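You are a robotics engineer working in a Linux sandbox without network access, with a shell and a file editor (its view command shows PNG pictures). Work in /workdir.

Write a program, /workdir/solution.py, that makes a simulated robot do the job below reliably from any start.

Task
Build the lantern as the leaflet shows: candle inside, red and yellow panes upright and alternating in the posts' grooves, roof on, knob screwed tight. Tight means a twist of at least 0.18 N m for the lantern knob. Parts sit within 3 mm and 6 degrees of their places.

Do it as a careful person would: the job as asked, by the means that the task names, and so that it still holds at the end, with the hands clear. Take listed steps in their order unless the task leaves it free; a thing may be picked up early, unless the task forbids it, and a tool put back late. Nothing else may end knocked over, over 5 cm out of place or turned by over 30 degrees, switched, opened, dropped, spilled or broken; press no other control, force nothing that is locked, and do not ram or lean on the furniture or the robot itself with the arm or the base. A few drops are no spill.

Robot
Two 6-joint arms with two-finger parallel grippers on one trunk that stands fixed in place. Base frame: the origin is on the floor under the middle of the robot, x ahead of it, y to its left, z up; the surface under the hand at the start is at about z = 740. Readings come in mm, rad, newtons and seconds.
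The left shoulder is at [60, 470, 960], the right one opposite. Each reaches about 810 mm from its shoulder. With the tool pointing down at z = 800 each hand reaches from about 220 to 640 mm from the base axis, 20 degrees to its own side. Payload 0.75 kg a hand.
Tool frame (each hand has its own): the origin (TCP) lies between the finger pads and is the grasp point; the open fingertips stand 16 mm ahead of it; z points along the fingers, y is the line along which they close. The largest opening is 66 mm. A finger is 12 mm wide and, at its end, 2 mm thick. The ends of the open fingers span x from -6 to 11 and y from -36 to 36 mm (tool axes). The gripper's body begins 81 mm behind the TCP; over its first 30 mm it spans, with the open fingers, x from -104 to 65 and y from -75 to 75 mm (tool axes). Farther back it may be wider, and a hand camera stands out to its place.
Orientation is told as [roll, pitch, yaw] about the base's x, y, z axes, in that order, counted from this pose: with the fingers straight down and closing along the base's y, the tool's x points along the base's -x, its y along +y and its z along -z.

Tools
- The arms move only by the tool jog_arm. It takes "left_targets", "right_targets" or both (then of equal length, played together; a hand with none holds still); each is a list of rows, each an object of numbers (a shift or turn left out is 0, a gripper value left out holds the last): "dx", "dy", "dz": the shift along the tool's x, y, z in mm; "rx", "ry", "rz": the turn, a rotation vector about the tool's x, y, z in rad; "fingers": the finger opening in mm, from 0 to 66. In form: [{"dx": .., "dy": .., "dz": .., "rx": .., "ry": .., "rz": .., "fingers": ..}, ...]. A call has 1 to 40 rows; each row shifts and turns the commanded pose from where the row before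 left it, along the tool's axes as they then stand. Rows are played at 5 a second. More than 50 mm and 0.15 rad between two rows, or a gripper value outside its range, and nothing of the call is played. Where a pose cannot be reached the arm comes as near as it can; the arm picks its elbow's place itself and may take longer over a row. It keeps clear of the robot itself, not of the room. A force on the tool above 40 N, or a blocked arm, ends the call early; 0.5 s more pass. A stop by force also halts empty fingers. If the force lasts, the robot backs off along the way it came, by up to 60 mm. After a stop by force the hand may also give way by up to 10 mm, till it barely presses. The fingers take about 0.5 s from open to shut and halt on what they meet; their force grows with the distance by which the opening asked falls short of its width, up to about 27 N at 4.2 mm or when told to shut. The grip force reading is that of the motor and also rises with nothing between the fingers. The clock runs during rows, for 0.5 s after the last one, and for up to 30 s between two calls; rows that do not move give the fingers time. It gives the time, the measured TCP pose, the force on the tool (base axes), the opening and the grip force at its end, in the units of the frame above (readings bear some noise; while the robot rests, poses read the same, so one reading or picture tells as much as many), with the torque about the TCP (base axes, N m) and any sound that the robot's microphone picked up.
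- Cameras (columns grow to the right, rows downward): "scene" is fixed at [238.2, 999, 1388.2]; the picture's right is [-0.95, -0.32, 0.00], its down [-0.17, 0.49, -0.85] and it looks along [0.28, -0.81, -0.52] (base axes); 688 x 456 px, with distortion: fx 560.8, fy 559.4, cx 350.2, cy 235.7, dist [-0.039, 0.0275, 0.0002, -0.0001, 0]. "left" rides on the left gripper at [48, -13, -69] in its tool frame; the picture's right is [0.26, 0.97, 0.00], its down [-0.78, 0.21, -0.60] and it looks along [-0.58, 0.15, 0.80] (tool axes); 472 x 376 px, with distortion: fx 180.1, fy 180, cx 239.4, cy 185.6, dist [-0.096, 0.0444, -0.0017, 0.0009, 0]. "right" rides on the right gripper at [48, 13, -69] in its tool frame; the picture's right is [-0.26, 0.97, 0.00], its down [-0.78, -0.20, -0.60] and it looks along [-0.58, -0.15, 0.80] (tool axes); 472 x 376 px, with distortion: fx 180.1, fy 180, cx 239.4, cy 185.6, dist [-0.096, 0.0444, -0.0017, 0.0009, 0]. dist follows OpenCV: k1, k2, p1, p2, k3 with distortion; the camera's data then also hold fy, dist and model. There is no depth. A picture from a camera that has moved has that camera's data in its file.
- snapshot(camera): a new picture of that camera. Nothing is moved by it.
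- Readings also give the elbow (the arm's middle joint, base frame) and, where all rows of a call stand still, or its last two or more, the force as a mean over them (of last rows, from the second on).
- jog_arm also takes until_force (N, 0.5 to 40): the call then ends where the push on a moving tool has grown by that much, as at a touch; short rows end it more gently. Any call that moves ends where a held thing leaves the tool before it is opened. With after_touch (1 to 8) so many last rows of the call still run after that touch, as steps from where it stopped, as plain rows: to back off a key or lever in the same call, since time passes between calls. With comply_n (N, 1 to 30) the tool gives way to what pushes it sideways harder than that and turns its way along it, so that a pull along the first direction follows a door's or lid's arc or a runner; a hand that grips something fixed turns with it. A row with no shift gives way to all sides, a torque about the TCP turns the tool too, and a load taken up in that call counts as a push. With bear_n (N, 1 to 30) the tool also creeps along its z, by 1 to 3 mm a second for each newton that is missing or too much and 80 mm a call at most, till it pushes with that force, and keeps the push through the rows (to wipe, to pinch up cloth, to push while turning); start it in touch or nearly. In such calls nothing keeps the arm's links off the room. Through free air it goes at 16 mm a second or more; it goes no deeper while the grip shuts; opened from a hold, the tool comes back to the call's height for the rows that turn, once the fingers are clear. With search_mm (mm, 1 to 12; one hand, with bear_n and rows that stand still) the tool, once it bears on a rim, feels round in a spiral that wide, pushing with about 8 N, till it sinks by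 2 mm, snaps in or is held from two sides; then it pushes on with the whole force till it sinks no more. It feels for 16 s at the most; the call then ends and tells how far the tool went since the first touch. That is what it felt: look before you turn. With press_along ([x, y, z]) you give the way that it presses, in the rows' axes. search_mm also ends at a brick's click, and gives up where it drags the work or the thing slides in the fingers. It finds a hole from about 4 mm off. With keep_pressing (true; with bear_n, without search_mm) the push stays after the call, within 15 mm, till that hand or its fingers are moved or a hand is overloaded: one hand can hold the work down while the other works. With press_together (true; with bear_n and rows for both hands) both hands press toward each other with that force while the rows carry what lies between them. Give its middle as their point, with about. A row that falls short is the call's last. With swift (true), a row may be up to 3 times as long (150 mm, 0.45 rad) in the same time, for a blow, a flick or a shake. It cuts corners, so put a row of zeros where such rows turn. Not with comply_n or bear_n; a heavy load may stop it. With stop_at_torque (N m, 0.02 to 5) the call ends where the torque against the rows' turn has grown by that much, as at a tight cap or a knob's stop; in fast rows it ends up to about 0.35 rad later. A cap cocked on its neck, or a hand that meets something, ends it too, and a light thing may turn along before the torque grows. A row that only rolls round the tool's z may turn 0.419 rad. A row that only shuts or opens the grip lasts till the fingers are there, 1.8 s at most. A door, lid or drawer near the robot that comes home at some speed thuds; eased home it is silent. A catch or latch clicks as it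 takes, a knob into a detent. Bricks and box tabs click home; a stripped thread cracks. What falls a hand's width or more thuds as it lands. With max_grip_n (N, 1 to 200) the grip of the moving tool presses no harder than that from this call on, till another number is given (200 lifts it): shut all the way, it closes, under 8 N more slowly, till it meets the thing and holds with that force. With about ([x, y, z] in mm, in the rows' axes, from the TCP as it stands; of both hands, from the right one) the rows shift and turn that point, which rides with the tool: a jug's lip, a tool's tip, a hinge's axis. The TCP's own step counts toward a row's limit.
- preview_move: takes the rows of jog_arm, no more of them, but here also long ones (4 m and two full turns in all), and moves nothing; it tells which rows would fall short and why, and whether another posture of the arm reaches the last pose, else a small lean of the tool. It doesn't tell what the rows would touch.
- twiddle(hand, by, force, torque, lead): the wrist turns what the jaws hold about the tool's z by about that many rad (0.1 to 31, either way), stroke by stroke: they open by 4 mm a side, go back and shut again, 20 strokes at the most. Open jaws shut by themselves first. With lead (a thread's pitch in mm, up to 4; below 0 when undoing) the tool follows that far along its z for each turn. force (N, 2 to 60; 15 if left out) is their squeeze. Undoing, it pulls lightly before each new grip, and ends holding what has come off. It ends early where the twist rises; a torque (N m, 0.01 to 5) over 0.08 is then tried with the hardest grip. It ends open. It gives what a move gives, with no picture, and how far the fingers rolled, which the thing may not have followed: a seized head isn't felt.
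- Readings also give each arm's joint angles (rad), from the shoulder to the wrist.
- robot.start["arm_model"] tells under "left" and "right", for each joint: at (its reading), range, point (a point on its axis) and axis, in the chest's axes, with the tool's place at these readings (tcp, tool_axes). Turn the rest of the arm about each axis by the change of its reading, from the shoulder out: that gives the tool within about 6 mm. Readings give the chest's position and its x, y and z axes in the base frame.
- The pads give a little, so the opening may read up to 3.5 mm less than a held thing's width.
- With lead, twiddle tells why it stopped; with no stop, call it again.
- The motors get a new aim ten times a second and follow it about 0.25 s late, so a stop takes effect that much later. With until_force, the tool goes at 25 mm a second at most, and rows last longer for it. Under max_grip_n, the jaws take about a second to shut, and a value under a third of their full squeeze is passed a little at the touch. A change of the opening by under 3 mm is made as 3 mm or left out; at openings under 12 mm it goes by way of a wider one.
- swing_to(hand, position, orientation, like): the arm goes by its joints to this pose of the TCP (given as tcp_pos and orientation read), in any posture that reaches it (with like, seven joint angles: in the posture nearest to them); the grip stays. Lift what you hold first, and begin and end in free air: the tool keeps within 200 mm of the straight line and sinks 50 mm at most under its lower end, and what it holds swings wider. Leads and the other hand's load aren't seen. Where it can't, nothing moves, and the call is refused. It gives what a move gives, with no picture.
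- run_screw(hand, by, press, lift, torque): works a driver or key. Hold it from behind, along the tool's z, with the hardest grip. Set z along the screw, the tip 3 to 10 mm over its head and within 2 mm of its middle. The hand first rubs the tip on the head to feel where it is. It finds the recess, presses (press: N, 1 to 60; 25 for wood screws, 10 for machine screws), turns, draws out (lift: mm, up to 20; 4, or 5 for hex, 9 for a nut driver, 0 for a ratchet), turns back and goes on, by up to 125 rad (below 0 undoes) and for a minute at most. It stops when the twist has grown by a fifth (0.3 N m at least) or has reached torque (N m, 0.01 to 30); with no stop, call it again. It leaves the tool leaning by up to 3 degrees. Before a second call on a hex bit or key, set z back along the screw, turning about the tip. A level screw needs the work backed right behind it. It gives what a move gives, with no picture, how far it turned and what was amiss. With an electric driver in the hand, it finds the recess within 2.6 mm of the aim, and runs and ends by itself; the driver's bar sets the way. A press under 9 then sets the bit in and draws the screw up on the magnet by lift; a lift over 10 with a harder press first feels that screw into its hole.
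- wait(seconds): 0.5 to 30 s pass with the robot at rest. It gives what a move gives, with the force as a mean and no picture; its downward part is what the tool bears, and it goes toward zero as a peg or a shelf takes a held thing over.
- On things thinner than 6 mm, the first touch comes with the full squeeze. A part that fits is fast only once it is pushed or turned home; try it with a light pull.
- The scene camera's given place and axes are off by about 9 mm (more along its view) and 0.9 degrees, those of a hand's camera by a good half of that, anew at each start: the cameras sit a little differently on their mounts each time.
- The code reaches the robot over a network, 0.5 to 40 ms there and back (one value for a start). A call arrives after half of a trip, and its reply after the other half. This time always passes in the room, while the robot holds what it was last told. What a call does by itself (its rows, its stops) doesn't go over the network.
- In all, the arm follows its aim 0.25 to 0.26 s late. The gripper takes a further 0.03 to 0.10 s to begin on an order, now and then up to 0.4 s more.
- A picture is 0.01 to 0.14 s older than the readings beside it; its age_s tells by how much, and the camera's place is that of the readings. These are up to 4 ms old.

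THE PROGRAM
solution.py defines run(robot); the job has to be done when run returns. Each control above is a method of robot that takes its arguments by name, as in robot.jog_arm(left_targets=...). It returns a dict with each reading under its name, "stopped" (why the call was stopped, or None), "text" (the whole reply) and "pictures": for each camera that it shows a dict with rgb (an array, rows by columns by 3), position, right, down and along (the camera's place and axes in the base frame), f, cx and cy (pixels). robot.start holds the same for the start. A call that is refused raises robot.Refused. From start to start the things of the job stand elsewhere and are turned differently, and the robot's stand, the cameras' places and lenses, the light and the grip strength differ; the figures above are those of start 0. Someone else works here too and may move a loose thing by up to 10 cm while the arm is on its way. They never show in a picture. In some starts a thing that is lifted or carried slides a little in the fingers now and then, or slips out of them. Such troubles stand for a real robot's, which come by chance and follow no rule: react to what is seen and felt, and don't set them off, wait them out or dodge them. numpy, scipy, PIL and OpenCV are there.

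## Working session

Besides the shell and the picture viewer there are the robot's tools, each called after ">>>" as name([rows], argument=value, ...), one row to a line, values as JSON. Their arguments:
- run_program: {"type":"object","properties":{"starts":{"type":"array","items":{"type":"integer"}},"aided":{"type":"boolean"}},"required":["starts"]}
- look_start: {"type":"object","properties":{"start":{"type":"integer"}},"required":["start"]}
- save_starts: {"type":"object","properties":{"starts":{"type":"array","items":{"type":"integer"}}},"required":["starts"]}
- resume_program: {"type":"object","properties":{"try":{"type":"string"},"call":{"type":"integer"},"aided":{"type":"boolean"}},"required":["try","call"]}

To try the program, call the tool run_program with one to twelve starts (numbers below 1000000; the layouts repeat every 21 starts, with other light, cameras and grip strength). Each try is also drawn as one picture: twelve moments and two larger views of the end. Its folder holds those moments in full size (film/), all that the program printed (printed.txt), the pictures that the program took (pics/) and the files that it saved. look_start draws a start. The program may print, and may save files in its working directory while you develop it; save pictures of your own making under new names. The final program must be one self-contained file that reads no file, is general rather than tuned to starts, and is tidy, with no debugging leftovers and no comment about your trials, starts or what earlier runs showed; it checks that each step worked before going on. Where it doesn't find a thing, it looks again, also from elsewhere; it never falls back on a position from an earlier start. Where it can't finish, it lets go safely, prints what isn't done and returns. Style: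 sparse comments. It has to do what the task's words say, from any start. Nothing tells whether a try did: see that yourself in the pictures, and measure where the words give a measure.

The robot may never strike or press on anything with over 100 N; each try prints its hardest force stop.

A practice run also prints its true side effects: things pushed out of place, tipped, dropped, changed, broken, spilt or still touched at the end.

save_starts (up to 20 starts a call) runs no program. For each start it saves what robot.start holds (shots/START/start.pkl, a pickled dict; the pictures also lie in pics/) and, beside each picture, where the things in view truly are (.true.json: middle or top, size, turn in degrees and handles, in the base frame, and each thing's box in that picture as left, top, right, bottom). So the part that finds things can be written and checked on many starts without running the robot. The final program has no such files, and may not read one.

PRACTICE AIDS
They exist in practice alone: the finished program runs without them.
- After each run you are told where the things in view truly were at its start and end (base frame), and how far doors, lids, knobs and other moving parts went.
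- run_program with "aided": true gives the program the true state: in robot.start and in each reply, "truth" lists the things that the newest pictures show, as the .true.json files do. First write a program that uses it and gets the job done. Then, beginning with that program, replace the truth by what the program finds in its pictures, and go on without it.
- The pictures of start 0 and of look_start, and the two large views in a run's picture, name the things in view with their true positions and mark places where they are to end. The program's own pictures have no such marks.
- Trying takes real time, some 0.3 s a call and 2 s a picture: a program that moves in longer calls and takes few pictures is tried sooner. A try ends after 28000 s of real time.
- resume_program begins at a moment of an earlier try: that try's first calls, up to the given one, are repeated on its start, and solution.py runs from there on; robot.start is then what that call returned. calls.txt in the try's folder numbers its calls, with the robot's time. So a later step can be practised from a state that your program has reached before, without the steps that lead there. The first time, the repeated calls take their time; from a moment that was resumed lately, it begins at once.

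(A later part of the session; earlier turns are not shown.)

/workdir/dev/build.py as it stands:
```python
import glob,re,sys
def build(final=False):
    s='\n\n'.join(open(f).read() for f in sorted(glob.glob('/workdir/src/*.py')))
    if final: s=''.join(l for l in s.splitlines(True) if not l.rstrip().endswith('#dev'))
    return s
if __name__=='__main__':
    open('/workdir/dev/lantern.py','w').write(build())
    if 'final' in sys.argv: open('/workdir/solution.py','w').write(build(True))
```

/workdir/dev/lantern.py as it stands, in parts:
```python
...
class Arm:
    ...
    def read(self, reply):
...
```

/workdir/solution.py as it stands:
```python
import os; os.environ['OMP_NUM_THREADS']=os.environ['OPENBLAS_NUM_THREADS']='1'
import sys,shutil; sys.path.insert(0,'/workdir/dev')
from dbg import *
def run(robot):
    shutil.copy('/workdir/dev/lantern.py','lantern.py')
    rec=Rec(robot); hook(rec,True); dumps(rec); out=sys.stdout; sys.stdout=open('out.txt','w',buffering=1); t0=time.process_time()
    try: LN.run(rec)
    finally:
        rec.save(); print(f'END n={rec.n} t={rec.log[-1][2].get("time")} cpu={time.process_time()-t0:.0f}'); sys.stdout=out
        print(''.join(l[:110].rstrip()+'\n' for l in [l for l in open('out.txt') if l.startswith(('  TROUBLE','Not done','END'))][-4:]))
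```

```bash
cd /workdir && cat src/i_job.py
```

```text
# ---------------------------------------------------------------- the job

ROOF_SEAT = 132.0
KNOB_SEAT = ROOF_SEAT + ROOF_HEIGHT
THREAD = 5.5
TIGHT = .18


def post_seat(k):
    return turn(rz(k * SIXTH)) @ tf((POST_RING, 0, DECK))


def pane_seat(k):
    return turn(rz((k + .5) * SIXTH)) @ tf((POST_RING * np.cos(SIXTH / 2), 0, DECK), rz(np.pi / 2))


SEATS = [lift(DECK), *map(post_seat, range(6)), *map(pane_seat, range(6)), lift(ROOF_SEAT)]
DONE = Plan(0, None, [])
PANE_TOOLS = np.array([[[[lift(h) @ pane_seat(k) @ flip @ hold.pose for h in (0, POST_TOP + 25)]
                         for hold in PANE_TOP_HOLDS] for flip in turns(2)] for k in range(6)])


class Job(Hands):
    site, arranged, tight = None, False, False

    def handling(self, body):
        return {BASE: BASE_HANDLING, ROOF: ROOF_HANDLING, CANDLE: CANDLE_HANDLING, KNOB: KNOB_HANDLING,
                POST: POST_HANDLING}.get(body.shape, PANE_HANDLING)

    def bring_within_reach(self):
        for body in (self.candle, *self.posts, *self.panes, self.knob):
            if body.holder is None and body.tumbled:
                return self.rake(body)
        raise Trouble('a part is out of reach')

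    def shift(self, plan):
        if plan is None:
            return self.bring_within_reach()
        self.set_down(self.fetch(plan), plan.target, plan.body is self.base)

    def fit(self, plan, entry):
        if plan is None:
            return self.bring_within_reach()
        seat = inv(self.base.pose()) @ plan.target
        self.insert(self.fetch(plan), seat, entry)

    # Where things go on the table

    def site_cost(self, T):
        """How hard the left arm finds the work on a base that stands at T."""
        cost = strain(self.left.solve(T @ PANE_TOOLS.reshape(-1, 4, 4))).reshape(PANE_TOOLS.shape[:4]).max(3)
        cost = (cost + [hold.cost for hold in PANE_TOP_HOLDS]).min((1, 2))
        return cost.max() + cost.mean()

    def sites(self):
        """Free places for the base within easy reach of the left arm, as (cost, pose)."""
        (x0, y0), (x1, y1) = self.span
        S = grid(np.arange(x0 + 52, x1 - 100, 10), np.arange(y0 + 100, y1 + 58, 10), circle(6) / 6)
        S = S[(self.reach(self.left, S) < 560) & (self.reach(self.left, S) > 300)]
        corners = ring(100, 6)
        rim = np.linspace(corners, np.roll(corners, 1, 0), 5, endpoint=False).reshape(-1, 2) @ [1, 1j]
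        rims = (S[:, :2] @ [1, 1j])[:, None] + rim * np.exp(1j * S[:, 2:])
        small = [b for b in (self.candle, self.knob) if b.holder is None]
        room = self.floor_gaps(np.stack([rims.real, rims.imag], -1), [self.base, *small]).min(1)
        room = np.minimum(room, self.floor_gaps(S[:, :2], [self.base, *small]))
        cost = ((np.maximum(36 - room, 0) / 16) ** 2 + norm(S[:, :2] - self.base.pose()[:2, 3]) / 150
                + np.maximum(x0 + 80 - S[:, 0], 0) / 30 + np.maximum(S[:, 1] + 60 - y1, 0) / 60
                + sum(2.5 * (norm(S[:, :2] - b.middle()[:2]) < 135) for b in small))
        chosen = []
        for cost, k in sorted((cost[k] + self.site_cost(flat(*S[k])), k) for k in np.flatnonzero(room > 11)):
            if cost < np.inf and len(chosen) < 16 and all(norm(S[k, :2] - T[:2, 3]) > 25 for _, T in chosen):
                chosen.append((cost, flat(*S[k])))
        return chosen

    def spots(self, body):
        """Free places for a thing that is in the way, better the more room they have."""
        (x0, y0), (x1, y1) = self.span
        size = 100 if body is self.base else 22
        S = grid(np.arange(x0 + size * .6 + 15, x1 - size, 30), np.arange(y0 + size, y1 - size, 30))
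        room = self.floor_gaps(S, [body]) - size
        if body is not self.base:
            room = np.minimum(room, norm(S - (self.base.pose() if self.site is None else self.site)[:2, 3]) - 100 - size)
        reach = self.reach(self.left, S) if body is self.base else np.minimum(*(self.reach(a, S) for a in self.arms))
        cost = ((np.maximum((40 if body is self.base else 100) - room, 0) / 45) ** 2 + np.maximum(reach - 500, 0) / 45
                + np.maximum(380 - reach, 0) / 45 + norm(S - body.middle()[:2]) / 400)
        chosen = []
        for k in np.argsort(cost):
            if room[k] > 20 and len(chosen) < 12 and all(norm(S[k] - xy) > 50 for _, xy in chosen):
                chosen.append((cost[k], S[k]))
        return chosen

    def set_aside(self, body, onward=None, limit=np.inf):
        """A plan to move a thing to a free spot, if given one from which onward() finds a plan within the limit."""
        options, handling = [], self.handling(body)
        for cost, xy in self.spots(body):
            targets = [flat(*xy, 0) @ handling.spins]
            if body is self.knob:
                targets += [flat(*xy, yaw) @ lying(KNOB) @ handling.spins for yaw in circle(8)]
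            options += [(cost, group) for group in targets]
        best = None
        for _ in range(14):
            if not options:
                break
            targets = np.concatenate([group for _, group in options])
            plan = self.choose([body], handling, targets, costs=np.repeat([c for c, _ in options], len(handling.spins)))
            if plan is None or plan.cost + 3 > limit or onward is None:
                return best if onward else plan
            with self.supposing({body: (None, plan.target)}):
                rest = onward()
            if rest and plan.cost + rest.cost < limit:
                best, limit = plan, plan.cost + rest.cost - 1
            options = [(c, group) for c, group in options if np.abs(group - plan.target).max((1, 2)).min() > 1e-6]
        return best

    def mount(self, body, plan_for, entry):
        """Fits a thing, or first moves it to where that is easier."""
        plan = plan_for()
        detour = self.set_aside(body, plan_for, plan.cost - 1 if plan else np.inf) if (
            plan is None or plan.cost > 11) else None
        if detour:
            return self.shift(detour)
        self.fit(plan, entry)

    # The steps

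    def graspable(self, body, site=None, built=False):
        """Whether a hand can get at the candle or the knob, with the bare base or the lantern at a site."""
        places = {}
        if site is not None:
            margin = unit(body.middle() - site[:3, 3]) * [1, 1, 0] * (20 if built else 5)
            places[self.base] = None, tf(margin) @ site
        if built:
            places.update({part: (self.base, seat) for part, seat in zip([self.candle, *self.posts, *self.panes, self.roof], SEATS)})
        with self.supposing(places):
            return any(plan for arm in self.arms
                       for plan in self.first_grasps(Space(self, arm, alone=True), body, self.handling(body)))

    def hindered(self, body, site):
        moving = norm(site - self.base.pose()).max() > 0
        return (moving and norm(body.middle()[:2] - site[:2, 3]) < 135
                or not self.graspable(body, site, built=body is self.knob))

    def arrange(self):
        """Moves one thing so that the base comes within easy reach and the lantern will not bar a hand's way."""
        here, best = self.base.pose(), (np.inf,)
        small = {body: self.graspable(body) for body in (self.candle, self.knob) if body.holder is None}
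        for cost, site in sorted([(self.site_cost(here) - (1.5 if self.site is None else 6), here), *self.sites()], key=first):
            if cost < best[0]:
                hindered = [body for body in small if self.hindered(body, site)]
                cost += sum(2.5 if small[body] else 4 if self.graspable(body, site) else 30 for body in hindered)
                best = min(best, (cost, site, hindered), key=first)
        if best[0] == np.inf:
            raise Trouble('there is no room for the base within reach')
        cost, self.site, hindered = best
        print('site', self.site[:2, 3].round(), f'cost {cost:.1f} now {self.site_cost(here):.1f}', [b.name for b in hindered])  #dev
        for body in hindered:
            if small[body]:
                return self.shift(self.set_aside(body, lambda: None if self.hindered(body, self.site) else DONE))
        for body in hindered:
            if not self.graspable(body, self.site):
                return self.shift(self.set_aside(self.base, lambda: DONE if self.graspable(body) else None))
        if self.site is not here:
            return self.shift(self.choose([self.base], BASE_HANDLING, self.site @ turns(6)) or self.set_aside(self.base))
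        self.arranged = True

    def candle_plan(self):
        return self.choose([self.candle], CANDLE_HANDLING, self.base.pose() @ lift(DECK) @ turns(48), ROD_TOP - DECK)

    def mount_candle(self):
        self.mount(self.candle, self.candle_plan, ROD_TOP - DECK)

    def loose(self, parts):
        """The parts that are still to be mounted; only those in hand or on the table, if there are any."""
        return ([p for p in parts if p.holder in self.arms] or [p for p in parts if p.holder is None]
                or [p for p in parts if p.holder is not self.base])

    def free_seats(self, parts, seat):
        taken = [p.seat[:3, 3] for p in parts if p.holder is self.base]
        return [k for k in range(6) if all(norm(seat(k)[:3, 3] - p) > 20 for p in taken)]

    def mount_post(self):
        seats = sorted((self.base.pose() @ post_seat(k) for k in self.free_seats(self.posts, post_seat)),
                       key=lambda T: -self.reach(self.left, T[:3, 3]))
        plan = self.choose(self.loose(self.posts), POST_HANDLING, seats, TENON, 5 * np.arange(len(seats)))
        if plan and plan.body.tumbled:
            return self.find_front(self.fetch(plan))
        self.fit(plan, TENON)

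    def pane_plan(self, shape, parity):
        seats = [self.base.pose() @ pane_seat(k) @ flip for k in self.free_seats(self.panes, pane_seat)
                 if k % 2 == parity for flip in turns(2)]
        return self.choose([p for p in self.loose(self.panes) if p.shape is shape], PANE_HANDLING, seats, POST_TOP)

    def mount_pane(self):
        self.fit(cheapest([self.pane_plan(PANES[RED], 0), self.pane_plan(PANES[YELLOW], 1)]), POST_TOP)

    def mount_roof(self):
        seats = self.base.pose() @ lift(ROOF_SEAT) @ turns(6)
        self.fit(self.choose([self.roof], ROOF_HANDLING, seats, 66), ROD_TOP - ROOF_SEAT - 6)

    def knob_plan(self):
        return self.choose([self.knob], KNOB_HANDLING, self.base.pose() @ lift(KNOB_SEAT + THREAD) @ turns(12), 10)

    def mount_knob(self):
        self.mount(self.knob, self.knob_plan, ROD_TOP - KNOB_SEAT - THREAD)

    def grip_knob(self, arm, roll):
        """Takes the knob on the rod anew with the wrist at a roll; returns the torque of the wrist's own friction."""
        knob, hold = self.knob, KNOB_HANDLING.holds[0]
        self.moved(arm, arm.roll(roll - .12 - arm.q[5], .41) or arm.roll(.12, .05))
        friction = arm.torque()
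        knob.put(self.base, lift(knob.local()[2, 3]), [.1, .1, 1.5, .003, .003, 0])
        self.sight(arm, knob)
        G = knob.pose() @ turn(rz(yaw_of(inv(knob.pose()) @ arm.pose() @ inv(hold.pose)))) @ hold.pose
        if norm(twist(arm.pose(), G)[:3]) > 4:
            self.move(arm, G, step=9)
        arm.settle(G, PINCH, 1.2, 3, 1.2)
        arm.grip(0)
        if not hold.fits(arm.opening):
            raise Trouble('the fingers did not close on the knob')
        self.move(arm, lift(-2.5) @ arm.pose(), learn=0)
        return friction

    def tighten(self):
        hold = KNOB_HANDLING.holds[0]
        ways = taking(self.knob.pose() @ turns(24) @ hold.pose)
        options = [(cost + norm(twist(arm.pose(), ways[k, 2])) / 100, arm, ways[k, 2]) for arm in self.arms
                   for cost, k in Space(self, arm, alone=True).ranked(ways, 40)]
        if not options:
            raise Trouble('the knob is out of reach')
        _, arm, G = min(options, key=first)
        self.park(self.other(arm))
        if norm(twist(arm.pose(), G)[:3]) > 45:
            self.go(arm, G @ lift(-35), 42)
        snug, frictions = False, []
        for _ in range(14):
            arm.grip(42)
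            frictions.append(self.grip_knob(arm, 0 if snug else -2.65))
            height = self.knob.local()[2, 3] - KNOB_SEAT
            print(f'   knob h={height:.1f} friction={frictions[-1]} snug={snug} t={arm.reply["time"]:.0f}')  #dev
            if snug and height < 2 and self.nip_up(arm) - np.median(frictions) > TIGHT + .02:
                self.tight = True
                return self.withdraw(arm, 45)
            snug = arm.roll(2.7 - arm.q[5], .2, stop_at_torque=.12) is not None
        raise Trouble('the knob does not come tight')

    def nip_up(self, arm):
        """Turns on until the fingers have slid over a few ridges of the knob; returns the torque that they reached."""
        torques = []
        for _ in range(20):
            self.moved(arm, arm.roll(.04, .02))
            torques.append(arm.torque())
        print('   torques', np.round(torques, 2), arm.reply[arm.name + '_grip_force'])  #dev
        return np.mean(sorted(torques)[-3:])

    def undone(self):
        groups = {'candle': [self.candle], 'posts': self.posts, 'panes': self.panes, 'roof': [self.roof], 'knob': [self.knob]}
        return [name for name, parts in groups.items() if self.loose(parts)] + ['tightening'] * (not self.tight)

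    def held_parts(self):
        return [body for body in self.bodies if body.holder in self.arms]

    def next_step(self):
        if not self.arranged and self.loose(self.panes) and self.held_parts() in ([], [self.base]):
            return self.arrange
        return {'candle': self.mount_candle, 'posts': self.mount_post, 'panes': self.mount_pane, 'roof': self.mount_roof,
                'knob': self.mount_knob, 'tightening': self.tighten}[self.undone()[0]]

    def recover(self):
        """Frees the empty hands, and finds what has slipped from them or been moved."""
        reply = self.robot.wait(seconds=1)
        for arm in self.arms:
            arm.read(reply)
            body = self.held(arm)
            if body and not body.grasp.hold.fits(arm.opening):
                holder, seat = body.home
                fell_back = holder is not None and norm((holder.pose() @ seat - body.pose())[:3, 3]) < 30
                body.put(*(body.home if fell_back else (None, tf((*body.middle()[:2], TABLE_Z)))))
                body.missing = True
            elif body:
                body.missing = False
        for arm in self.arms:
            if self.held(arm) is None and Route(Space(self, arm), arm.opening, ()).room(arm.q) < 8:
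                self.withdraw(arm, 45)
        for body in self.bodies:
            if body.missing and not (body.holder and self.confirm(body)):
                self.arranged, body.tumbled = False, True
                (self.find if body.shape in SIGNS else self.find_fallen)(body)

    def let_go(self, arm):
        """Puts whatever the hand holds down on the table as it is."""
        body, space = self.held(arm), Space(self, arm, alone=True)
        X = self.bulk(body, np.eye(4))
        for _, xy in [*self.spots(body), (0, X.mean(0)[:2])]:
            G = tf((*(xy - X.mean(0)[:2]), TABLE_Z + 1 - X[:, 2].min())) @ arm.pose()
            if strain(arm.solve(G)) < np.inf and space.room(G, hand_balls(arm.opening)) > 0:
                self.go(arm, lift(30) @ G, level=self.handling(body).level)
                self.move(arm, G, step=6)
                body.put(None, body.pose())
                return self.withdraw(arm)

    def build(self):
        failures, sound = Counter(), True
        while self.undone():
            try:
                if not sound:
                    self.recover()
                self.plan, sound = None, True
                self.watch()
                self.next_step()()
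            except (*SETBACKS, self.robot.Refused) as trouble:
                tb(self, trouble)  #dev
                stage, sound = sum(body.holder is self.base for body in self.bodies), False
                failures[stage] += 1
                if failures[stage] > (8 if stage else 20) or failures.total() > 45:
                    raise
                for grasp in self.plan.grasps if self.plan else ():
                    self.mishaps[grasp.arm, grasp.hold] += 1.5


def run(robot):
    job = Job(robot)
    try:
        job.survey()
        job.build()
    except (*SETBACKS, robot.Refused) as trouble:
        print(f'Not done: {", ".join(job.undone())}; {trouble}.')
    for arm in job.arms:
        with suppress(*SETBACKS, robot.Refused):
            if job.held(arm):
                job.let_go(arm)
        with suppress(*SETBACKS, robot.Refused):
            job.park(arm)
```

```bash
cd /workdir && cat src/h_skills.py src/f_finds.py
```

```text
# ---------------------------------------------------------------- taking and placing

RAKE = 24
SEARCH = [(0, 0), (0, 0), (0, 1.5), (0, -1.5), (1.5, 0), (-1.5, 0), (0, 0)]


class Hands(Planner):
    plan = None

    def take(self, body, grasp):
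        arm, hold = grasp.arm, grasp.hold

        def back(distance):
            return body.pose() @ grasp.spin @ hold.pose @ lift(-distance)

        self.go(arm, back(50), hold.opening)
        self.sight(arm, body.root())
        self.move(arm, back(24))
        self.sight(arm, body.root())
        if hold.width > 55:
            # There is little room between the fingers, and little height to grip.
            self.move(arm, back(9), step=6)
            self.sight(arm, body)
            arm.settle(back(7), PINCH, .7)
            self.move(arm, back(-2.5), step=4, learn=0)
        else:
            self.move(arm, back(0), step=9)
            arm.settle(back(0), PINCH, 1.2)
        st(arm, 'at ' + body.name, back(0))  #dev
        arm.grip(0)
        st(arm, 'shut', back(0))  #dev
        if not hold.fits(arm.opening):
            raise Trouble(f'the fingers did not close on the {body.name}') if body.holder in self.arms else Lost(body)
        if body.holder not in self.arms:
            body.home = body.holder, body.seat
        off = inv(back(0) @ tf(PINCH)) @ arm.pose() @ tf(PINCH)
        off = tf(off[:3, 3] * [1, 0, 1], ry(rv(off[:3, :3])[1]))
        body.put(arm, inv(hold.pose @ tf(PINCH) @ off @ tf(-PINCH)))
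        body.grasp = Grasp(arm, hold, np.eye(4))
        self.doubt(body)

    def fetch(self, plan):
        """Picks a thing up and passes it on until the last hand of the plan has it."""
        body, arm, self.plan = plan.body, plan.grasps[0].arm, plan
        print('fetch', body.name, f'{plan.cost:.1f}', '>'.join(f'{g.arm.name[0]}{g.hold.tilt}' for g in plan.grasps), plan.target[:3, 3].round())  #dev
        if len(plan.grasps) == 1:
            self.park(self.other(arm))
        if body.holder is not arm:
            self.take(body, plan.grasps[0])
            self.move(arm, lift(38 if body is self.base else 25) @ arm.pose(), step=8, learn=0)
        for grasp in plan.grasps[1:]:
            self.go(arm, grasp.meeting @ inv(body.local()))
            self.sight(arm, body)
            self.take(body, grasp)
            self.withdraw(arm, 55)
            arm = grasp.arm
        return arm

    def withdraw(self, arm, distance=35):
        arm.grip(min(arm.opening + 14, 66))
        for T in (arm.pose() @ lift(-distance), lift(distance) @ arm.pose(), arm.pose() @ lift(-20)):
            if within_limits(arm.solve(T)):
                return self.move(arm, T, step=12)

    def set_down(self, arm, T, level=False):
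        body = self.held(arm)
        self.go(arm, lift(30) @ T @ inv(body.local()), level=level)
        self.sight(arm, body)
        self.move(arm, lift(-1) @ T @ inv(body.local()), step=5, learn=0)
        body.put(None, T)
        self.doubt(body, 2)
        self.withdraw(arm)
        self.sight(arm, body)

    def rake(self, body):
        """Sweeps a fallen part with the fingertips toward a place where a hand can take it."""
        X, options, B = apply(body.pose(), body.shape.points), [], hand_balls(RAKE)
        middle, ways, costs = body.middle()[:2], [], []
        height = max(X[:, 2].min(), TABLE_Z) + (1.5 if body in self.panes else 6)
        for way, length in product(ring(1, 12), (45, 100)):
            path = X[:, :2] + np.linspace(0, length, 6)[:, None, None] * way
            gaps = self.floor_gaps(path, [body]).min(1)
            if gaps[1:].min() > min(gaps[0], 4) and (path[-1].min(0) > self.span[0] - 10).all():
                end = middle + length * way
                cost = max(min(self.reach(arm, end) for arm in self.arms) - 480, 0) / 20 + max(60 - gaps[-1], 0) / 8
                for (heading, tilt), back in product(grid(circle(12), np.radians([0, -25, 25, -45, -65])), (10, 26)):
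                    G = leaning((*(middle - way * (((middle - X[:, :2]) @ way).max() + back)), 0), heading, tilt) @ lift(-14)
                    G = lift(height - (apply(G, B[:, :3])[:, 2] - B[:, 3]).min()) @ G
                    E = tf((*(length + back) * way, 0)) @ G
                    ways.append([lift(40) @ G, G, between(G, E, .5), E, lift(40) @ E])
                    costs.append(cost + back / 20 + 3 * abs(G[:2, 1] @ way))
        for arm in self.arms if ways else ():
            space, ranked = Space(self, arm), Space(self, arm, [body], alone=True).ranked(np.array(ways), RAKE, np.array(costs))
            options += islice(((cost, arm, ways[k]) for cost, k in ranked if space.room(ways[k][1], B) > 1), 1)
        if not options:
            raise Trouble(f'the {body.name} lies out of reach')
        _, arm, (above, start, _, end, _) = min(options, key=first)
        print('rake', body.name, arm.name, start[:3, 3].round(), end[:3, 3].round(), np.degrees(lean_of(start)).round())  #dev
        self.park(self.other(arm))
        self.go(arm, above, RAKE)
        self.sight(arm, body)
        self.move(arm, lift(-3) @ start, step=6, learn=0)
        self.move(arm, lift(-3) @ end, step=6, learn=0)
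        self.move(arm, tf(unit(start[:3, 3] - end[:3, 3]) * 25 + 45 * UP) @ end, step=9)
        body.put(None, tf(end[:3, 3] - start[:3, 3]) @ body.pose())
        raise Lost(body)

    def inspect(self, arm, G):
        """Measures how the held thing sits in the fingers, close to the tool pose G where two cameras see it well."""
        body, space, best = self.held(arm), Space(self, arm), (np.inf, G)
        scene = [(b.shape, b.pose()) for b in self.placed() if b is not body] + [(STAND, np.eye(4))]
        eye, load = (inv(arm.pose()) @ arm.camera.pose())[:3, 3], self.bulk(body, arm.pose())
        around = apply(body.local(), body.shape.corners[:, None] + grid(*[(-9, 9)] * 3)).reshape(-1, 3)
        around = around[::len(around) // 50 | 1]
        for shift in sorted(grid(*[np.arange(-240, 241, 40)] * 2, (0, 50, 100)), key=norm):
            T, cost = tf(shift) @ G, norm(shift) / 250
            q = arm.solve(T)
            if cost >= best[0] or not strain(q) < 4:
                continue
            B, X = arm.balls(q, T, arm.opening, load), apply(T, around)
            cost += 3 * (1 - self.overview.sees_past(np.vstack([B[B[:, 3] > 0], space.other]), X).mean())
            if cost < best[0] and space.gaps(B).min() > 15:
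                for weight, place in ((6, apply(T, eye)), (2, self.overview.T[:3, 3])):
                    cost += weight * (cast(scene, place, X - place)[0] < 1e8).mean()
                best = min(best, (cost, T), key=first)
        self.go(arm, best[1])
        return self.sight(arm, body, aside=True)

    def find_front(self, arm):
        """Shows a post that has tumbled to the cameras from all sides, to tell which of its faces is the gold one."""
        post, gold = self.held(arm), np.zeros(6)
        headings = [leaning((400, arm.side * 200, 1050), heading, 0) for heading in arm.side * np.array([0, -2, 1.6, -1])]
        for G in headings:
            gold += gold_faces(self.inspect(arm, G), post)
            print('    gold', gold.round(2))  #dev
            if np.diff(np.sort(gold))[-1] > .35 and gold.max() > .15:
                break
        post.put(arm, post.local() @ turns(6)[gold.argmax()])
        self.doubt(post)
        post.grasp.hold = min(POST_HANDLING.holds, key=lambda hold: norm(rv((post.local() @ hold.pose)[:3, :3])))
        post.tumbled = False

    def offset(self, body, seat):
        """Where the end of a part that goes in first is from its place in a seat."""
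        tip = np.array([0, 0, -TENON if body in self.posts else 0])
        return apply(inv(self.base.pose() @ seat) @ body.pose(), tip) - tip

    def push_home(self, arm, seat, entry):
        """Lowers the held part into its seat in the base; it begins to engage at the height entry."""
        body = self.held(arm)
        slender = body in self.posts + self.panes

        def tool(height, shift=(0, 0)):
            return self.base.pose() @ seat @ tf((*shift, height)) @ inv(body.local())

        def sinks(height, shift):
            for more in (0, 4, 8):
                self.move(arm, tool(height - more, shift), step=2.5, learn=0)
                if body is self.knob and self.offset(body, seat)[2] > height + 3:
                    for angle in np.copysign(1.5, arm.q[5]) * np.array([-1, 1]):
                        self.moved(arm, arm.roll(angle, .2))
                sp(self, body, seat, 'tried')  #dev
                *aside, lag = self.offset(body, seat) - [*shift, height]
                if lag < 3 or norm(aside) > 4 or arm.push() > 6.5:
                    break
            return lag < 3 and norm(aside) < 4

        for shift in SEARCH:
            if slender:
                self.inspect(arm, tool(entry + 20))
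                sp(self, body, seat, 'inspected')  #dev
            self.go(arm, tool(entry + 20), level=body is self.roof)
            for attempt in range(3):
                self.sight(arm, self.base, *[body] * (not slender), scale=.1 if attempt else 1,
                           without=slender and body, aside=body is self.roof)
                self.move(arm, *[tool(entry + 18, shift)] * (attempt > 0), tool(entry + 6, shift), step=6, learn=.6)
                sp(self, body, seat, f'over {shift}')  #dev
                if norm(self.offset(body, seat)[:2] - shift) < 1.3:
                    break
            if all(sinks(height, shift) for height in (entry - 6, entry - 12) if height > 0):
                break
            self.move(arm, tool(entry + 20, shift), step=6, learn=0)
        else:
            raise Trouble(f'the {body.name} does not go in')
        goals = ((-3, 3), (-8, 5.5))
        if body in self.panes:
            # A pane slides the last bit by itself, so the fingers can stay off the posts.
            space = Space(self, arm)
            height = next((h for h in range(3, 21, 3) if space.room(tool(h), hand_balls(arm.opening + 14)) > 3.5), 21)
            goals = ((height, 28),)
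        for height, enough in goals:
            self.move(arm, tool(height), step=9, learn=0)
            sp(self, body, seat, 'home')  #dev
            *aside, height = self.offset(body, seat)
            if height < enough and norm(aside) < 7:
                return
        raise Trouble(f'the {body.name} sticks')

    def insert(self, arm, seat, entry):
        body = self.held(arm)
        try:
            self.push_home(arm, seat, entry)
        except Trouble:
            *aside, height = self.offset(body, seat)
            if norm(aside) > 8 or height > entry + 5:
                raise
            if not body.missing:
                self.move(arm, lift(entry + 15 - height) @ arm.pose(), step=6, learn=0)
                raise
            # It has slipped from the fingers over its seat, and may well have slid home.
            body.missing = False
        body.put(self.base, seat, SEATED * 8)
        self.withdraw(arm)
        self.sight(arm, body)
        print('   seated', body.name, self.offset(body, seat).round(1), f'{body.fit:.2f}/{body.points}')  #dev
        if body.seen() and not self.in_seat(body, seat) and body is not self.knob:
            raise Lost(body)
        body.put(self.base, seat, SEATED)
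# ---------------------------------------------------------------- finding what has fallen

VOXEL = 5.0
PROBES = grid((-1, 0, 1), (-1, 0, 1), np.linspace(-1, 1, 7))
# The characters on the panes, row by row from the top.
PRINTS = {
    RED: '00000000 00000000 00000000 00000000 00000000 00000000 00000000 00000001',
    YELLOW: '00000000 00000000 00000000 00000000 00000000 00000000 00000000 00000001'}


def hints(view, colour, scene, X):
    """For points in the room: 1 if the picture shows the colour there, -1 if it does not, 0 if it cannot tell."""
    depth, due = view.render(scene)
    like = likeness(view.img, colour)
    if colour == WOOD:
        like = np.maximum(like * (view.img.max(-1) < .8), np.clip((.5 - view.img.max(-1)) / .12, 0, 1))
    like = cv2.morphologyEx(like.astype(np.float32), cv2.MORPH_CLOSE, np.ones((5, 5)))
    akin = cv2.dilate(np.nan_to_num(likeness(due, colour), nan=1).astype(np.float32), np.ones((5, 5))) > 0
    uv = view.project(X)
    value, front = sample(np.dstack([np.where(akin, np.minimum(2 * like - 1, 0), 2 * like - 1), cv2.erode(depth, np.ones((5, 5)))]), uv).T
    return value * view.sees(uv) * (apply(inv(view.T), X)[:, 2] < front + 8)


def carve(views, shape, scene, centre, size, allowed):
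    """The (score, pose) at which a slender shape, leaning any way, best fills the space that shows its colour."""
    axes = [np.arange(a - size, a + size, VOXEL) for a in centre[:2]] + [TABLE_Z + np.arange(-VOXEL, 170, VOXEL) + 2]
    X = grid(*axes)
    votes = np.array([hints(view, shape.solids[0].colour, scene, X) for view in views])
    value = np.where((X[:, 2] > TABLE_Z) & allowed(X), votes.sum(0) / (np.abs(votes).sum(0) + 1), -1)
    volume, half = value.reshape([len(a) for a in axes]), shape.corners.max(0) - shape.middle
    inner, outer = PROBES * np.maximum(half - 4, 0), PROBES[np.abs(PROBES).max(1) == 1] * (half + 12)
    rng, seeds = np.random.default_rng(0), X[value > .3]
    if not len(seeds):
        return 0.0, None

    def filled(points):
        cells = (np.einsum('nij,kj->ink', R.as_matrix(), points) + (P - X[0]).T[..., None]) / VOXEL
        return map_coordinates(volume, cells, order=1, cval=-1).mean(1)

    P, R = rng.choice(seeds, 30000), Rotation.random(30000, rng)
    for spread in 14 * .72 ** np.arange(10):
        score = filled(inner) - np.maximum(filled(outer) + .4, 0) - (P[:, 2] - TABLE_Z) / 1000
        best = np.argsort(-score)[:100].repeat(30)
        found = score[best[0]], tf(P[best[0]], R[best[0]].as_matrix()) @ tf(-shape.middle)
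        noise = rng.normal(0, spread, (len(best), 6)) * rng.random((len(best), 1))
        P, R = P[best] + noise[:, :3], Rotation.from_rotvec(noise[:, 3:] / 40) * R[best]
    return found


def end_over_end(shape):
    return tf(shape.middle) @ turn(ry(np.pi)) @ tf(-shape.middle)


def uprightness(views, pane):
    """Above 0 if the print on a pane stands the right way up."""
    colour, T, total = pane.shape.solids[0].colour, pane.pose(), 0.0
    due = np.array([list(row) for row in PRINTS[colour].split()], float)
    for view in views:
        ray = apply(inv(T), view.T[:3, 3]) - pane.shape.middle
        side = -np.sign(ray[1])
        X = grid(np.linspace(14, -14, 32), (-1.5 * side,), side * np.linspace(-14, 14, 32))[:, ::-1] + pane.shape.middle
        uv = view.project(apply(T, X))
        if view.sees(uv).all():
            green = sample(view.img, uv)[:, 1].reshape(32, 32) * (1 if colour == RED else -1)
            ink = cv2.resize(green, due.shape, interpolation=cv2.INTER_AREA)
            match = [np.corrcoef(ink.ravel(), d.ravel())[0, 1] for d in (due, due[::-1, ::-1])]
            total += (match[0] - match[1]) * (ray[1] / (ray @ ray)) ** 2
            print('    print', np.round(match, 2), round(abs(ray[1]) / (ray @ ray) * view.f[0], 2))  #dev
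    return total


def gold_faces(views, post):
    """How gold each of a post's six faces looks, less a half; 0 for those that are not seen."""
    T, total, weights = post.pose(), np.zeros(6), np.zeros(6)
    for view in views:
        eye = view.T[:3, 3]
        for k, face in enumerate(T @ turns(6)):
            X = apply(face, grid((9,), (0,), np.arange(14, 100, 6)))
            uv = view.project(X)
            weight = np.maximum(unit(eye - X) @ face[:3, 0] - .3, 0) * view.sees(uv) * np.minimum(view.f[0] / norm(eye - X), 1)
            total[k] += weight @ (likeness(sample(view.img, uv), GOLD) - .5)
            weights[k] += weight.sum()
    return total / (weights + 2)


class Rescue(Lookout):
    def pin_fallen(self, views, body, T):
        """Fits a fallen part's edges, each way round in which it may lie, and keeps the best."""
        belief, x, P, tries = self.belief, self.belief.x, self.belief.P, []
        rolls = turns(12)[:6] if body in self.posts else turns(1)
        ends = [np.eye(4), end_over_end(body.shape)] if body in self.posts else [np.eye(4)]
        for pose in [T @ end @ roll for end in ends for roll in rolls]:
            belief.x, belief.P, fits = x.copy(), P.copy(), []
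            body.put(None, pose)
            body.loosen([3, 3, 5, .05, .05, .1], pose @ tf(body.shape.middle))
            for view in views:
                self.take_in(view, [body])
                fits.append((body.fit, body.points + 1e-6))
            tries.append((np.average(np.array(fits)[:, 0], weights=np.array(fits)[:, 1]), belief.x, belief.P, pose))
        print('    pinned', body.name, np.round([t[0] for t in tries], 2))  #dev
        fit, belief.x, belief.P, body.seat = max(tries, key=first)
        body.seat = lift(max(TABLE_Z - apply(body.pose(), body.shape.corners)[:, 2].min(), 0)) @ body.seat
        return fit > .5

    def find_fallen(self, body):
        drop, views, shunned, self.tried = np.r_[body.middle()[:2], TABLE_Z], [], [(0, 0, 0)], []

        def allowed(X):
            return self.within_bounds(X) & (cdist(X, shunned).min(1) > 30)

        for place in drop + np.pad([(0, 0), (0, 0), *ring(170, 6)], ((0, 0), (0, 1))):
            views += [self.glance(place, body) for _ in range(2 if views else 3)] + [self.look_around([])]
            score, T = carve(views, body.shape, self.scene_without(body), place, 240, allowed)
            print('    carve', body.name, round(score, 2), T is not None and apply(T, body.shape.middle).round())  #dev
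            if score < .2:
                continue
            body.put(None, T)
            close = [self.glance(body.middle(), body, close=True) for _ in range(3)]
            views += close
            score, T = carve(views, body.shape, self.scene_without(body), body.middle(), 110, allowed)
            print('    carve', body.name, round(score, 2), T is not None and apply(T, body.shape.middle).round())  #dev
            if score > .2 and self.pin_fallen(close, body, T):
                if body in self.panes and uprightness(close, body) < 0:
                    body.put(None, body.pose() @ end_over_end(body.shape), SEATED * 3)
                body.missing = False
                return
            shunned.append(body.middle())
        raise Trouble(f'the {body.name} cannot be found')
```

```bash
cd /workdir && python3 dev/build.py final && python3 -c "
import ast,sys; s=open('solution.py').read(); ast.parse(s); print(len(s.splitlines()))" && grep -n "#dev\|open(\|tb(\|st(arm\|sp(self" solution.py | head; python3 -m pyflakes solution.py 2>/dev/null | head; cat dev/dbg.py
```

```text
2355
1812:                taker = Grasp(self.other(last.arm), hold, spin)
2240:        if norm(twist(arm.pose(), G)[:3]) > 4:
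2252:        options = [(cost + norm(twist(arm.pose(), ways[k, 2])) / 100, arm, ways[k, 2]) for arm in self.arms
2258:        if norm(twist(arm.pose(), G)[:3]) > 45:
import pickle, time, os
import lantern as LN
from lantern import *
np.set_printoptions(precision=2,suppress=True,linewidth=200)
def draw(view,s=2,tint=True):
    im=cv2.resize(view.rgb[...,::-1],None,fx=s,fy=s,interpolation=cv2.INTER_CUBIC)
    if tint:
        m=cv2.resize((~view.free).astype('uint8'),None,fx=s,fy=s); im[cv2.morphologyEx(m,cv2.MORPH_GRADIENT,np.ones((2,2)))>0]=(255,120,0)
    for b,E in getattr(view,'outlines',{}).items():
        uv=getattr(E,'final',E.uv); miss=np.abs(((uv-E.found)*E.normal).sum(1))
        for u,w,m in zip(uv,E.weight,miss):
            x,y=np.round((u+.5)*s-.5).astype(int); im[max(y,0):y+(2 if s>2 else 1),max(x,0):x+(2 if s>2 else 1)]=(0,255,0) if w>0 and m<1 else (255,0,255)
    return im
class Rec:
    """records all calls"""
    def __init__(s,robot): s.robot=robot; s.log=[('start',{},robot.start)]; s.start=robot.start; s.Refused=robot.Refused; s.truth=robot.start.get('truth'); s.n=0
    def __getattr__(s,n):
        def f(**k):
            r=getattr(s.robot,n)(**k); s.n+=1; s.log.append((n,k,{**r,'pictures':{c:{x:y for x,y in p.items() if x!='rgb'} for c,p in (r.get('pictures') or {}).items()}}))
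            if r.get('truth'): s.truth=r['truth']
            if r.get('stopped'): print('   STOP',s.n,n,r['stopped'][:150])
            elif 'out of reach' in r.get('text',''): print('   REACH',s.n,r['text'].splitlines()[-1][:150])
            return r
        return f
    def save(s): pickle.dump(s.log,open('log.pkl','wb'))
    def true(s,name): return [(t['centre'],t['yaw'],t['tilt']) for t in s.truth if name in t['name']]
def hook(rec,quiet=False):
    os.makedirs('ov',exist_ok=True); ab=LN.absorb
    def absorb(belief,view,camera,bodies,backdrop):
        bodies=list(bodies); ab(belief,view,camera,bodies,backdrop)
        for b,E in view.outlines.items(): E.final=view.project(apply(b.pose(),E.X))
        if not bodies or 'finger' in bodies[0].name: return
        cv2.imwrite(f'ov/{rec.n:04d}_{camera.name}.jpg',draw(view,3),[1,88])
        if not quiet: print(f'  [{rec.n} {camera.name}]',' '.join(f"{b.name.replace(' ','')}:{b.fit:.2f}/{b.points}" for b in bodies if b.points))
    LN.absorb=absorb
def from_truth(c,T,s=10):
    def one(n): return [t for t in T if n in t['name']]
    sg=[s,s,0,0,0,s/100]
    for b,n in ((c.base,'base'),(c.roof,'roof'),(c.candle,'candle')):
        t=one(n)[0]; b.put(None,flat(*t['centre'][:2],np.radians(t['yaw'])),sg if n!='candle' else [s,s,0,0,0,0])
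    t=one('knob')[0]; c.knob.put(None,flat(*t['centre'][:2],np.radians(t['yaw']),754)@turn(ry(np.pi/2))@lift(-20),[0,s,s,.2,0,0])
    ts=one('post'); c.post_rack.put(None,flat(*np.mean([t['centre'][:2] for t in ts],0),np.radians(ts[0]['yaw'])),sg)
    for k,p in enumerate(c.posts): p.put(c.post_rack,tf((25*(1-2*(k//3)),55*(k%3-1),22.)),[.2,.2,0,.005,.005,.02])
    ts=one('pane'); c.pane_rack.put(None,flat(*np.mean([t['centre'][:2] for t in ts],0),np.radians(ts[0]['yaw']))@tf((0,2.8,0)),sg)
    for k,p in enumerate(c.panes): p.put(c.pane_rack,tf((93*(k%3-1),32*(2*(k//3)-1),8.),rx(.052)),[.4,.3,0,.01,.002,.005])
    for k,p in enumerate(c.panes): p.shape=PANES[RED if k%2 else YELLOW]
    X=np.vstack([apply(b.pose(),b.shape.corners) for b in c.bodies])[:,:2]; c.span=np.array([X.min(0),X.max(0)])
def _named():
    D={n:getattr(LN,n) for n in ('BASE','ROOF','CANDLE','KNOB','POST_RACK','PANE_RACK','POST')}
    D.update({f'pane{k}':v for k,v in enumerate(PANES.values())}); D.update({f'tip{k}':v for k,v in FINGERTIPS.items()})
    for n in dir(LN):
        if n.endswith('_HANDLING'): D.update({f'{n}{k}':h for k,h in enumerate(getattr(LN,n).holds)})
    return D
def dump(c,path,extra=None):
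    ids={id(v):k for k,v in _named().items()}; ids[id(c.robot)]='robot'
    class P(pickle.Pickler):
        def persistent_id(s,o): return 'rgb' if isinstance(o,np.ndarray) and o.ndim==3 and o.shape[0]>300 else ids.get(id(o))
    with open(path,'wb') as f: P(f).dump((c,extra))
def undump(path,robot=None):
    D=_named(); D['robot']=robot; D['rgb']=None
    class U(pickle.Unpickler):
        def persistent_load(s,k): return D[k]
    return U(open(path,'rb')).load()
def dumps(rec,d='ck'):
    os.makedirs(d,exist_ok=True); sg=Job.sight; ns=Job.next_step; rc=Job.recover
    def sight(c,arm,*b,**k): dump(c,f'{d}/s{rec.n+1}.pkl',(arm,b,k)); return sg(c,arm,*b,**k)
    def next_step(c): dump(c,f'{d}/c{rec.n}.pkl'); f=ns(c); print(f'STEP {f.__name__} call {rec.n}'); return f
    def recover(c): dump(c,f'{d}/r{rec.n}.pkl'); return rc(c)
    Job.sight=sight; Job.next_step=next_step; Job.recover=recover
def st(a,tag='',goal=None):
    r=a.reply; T=a.pose(); n=a.name
    e='' if goal is None else (inv(goal)@T)[:3,3].round(1)
    if tag=='shut': print(f"   {tag} n={a.robot.n} t={r['time']:.0f} err={e} w={a.opening}")
def tb(c,e):
    import traceback
    print('  TROUBLE',getattr(c.robot,'n',''),e,'@'+'/'.join(f.name for f in traceback.extract_tb(e.__traceback__)[1:]))
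def sp(c,body,seat,tag):
    tip=(0,0,-TENON*(body in c.posts))
    D=inv(c.base.pose()@seat)@body.pose(); a=body.holder; r=a.reply
    x=f" inhand={(c.belief[body.name]*[1,1,1,57,57,57]).round(1)} fit={body.fit:.2f}/{body.points}"
    if tag=='inspected': return print('   insp'+x)
    print(f"   {tag:8s} t={r['time']:.0f} tip={(apply(D,tip)-tip).round(1)} rot={(rv(D[:3,:3])*57.3).round(1)} Fz={r[a.name+'_wrist_force'][2]}"+(x if tag[:4]=='over' and not body.name.startswith(('post','pane')) else ''))
LN.st=st; LN.sp=sp; LN.tb=tb
def near(rec,c,body):
    n=body.name.split()[0]; m=body.middle(); L=sorted(rec.true(n),key=lambda t:norm(t[0]-m)); print('   TRUE',body.name,L[:1],'est',m.round(1),round(np.degrees(yaw_of(body.pose()))))
def calibrate(c):
    big=[c.base,c.roof,c.post_rack,c.pane_rack]
    for a,R in ((c.left,c.post_rack),(c.right,c.pane_rack)):
        p=R.pose()[:3,3]; d=p[:2]-a.shoulder[:2]; h=np.arctan2(d[1],d[0]); p=np.r_[a.shoulder[:2]+unit(d)*min(norm(d),430),1020]
        for i,(dh,t) in enumerate(((0,0),(-1.3*a.side,0),(-2.2*a.side,-.5),(1.2*a.side,-.3))):
            c.go(a,leaning(p,h+dh,t),40); c.look(a,big if i<2 else None,fingers=True)
        park(c,a)
def park(c,a): c.park(a)
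```

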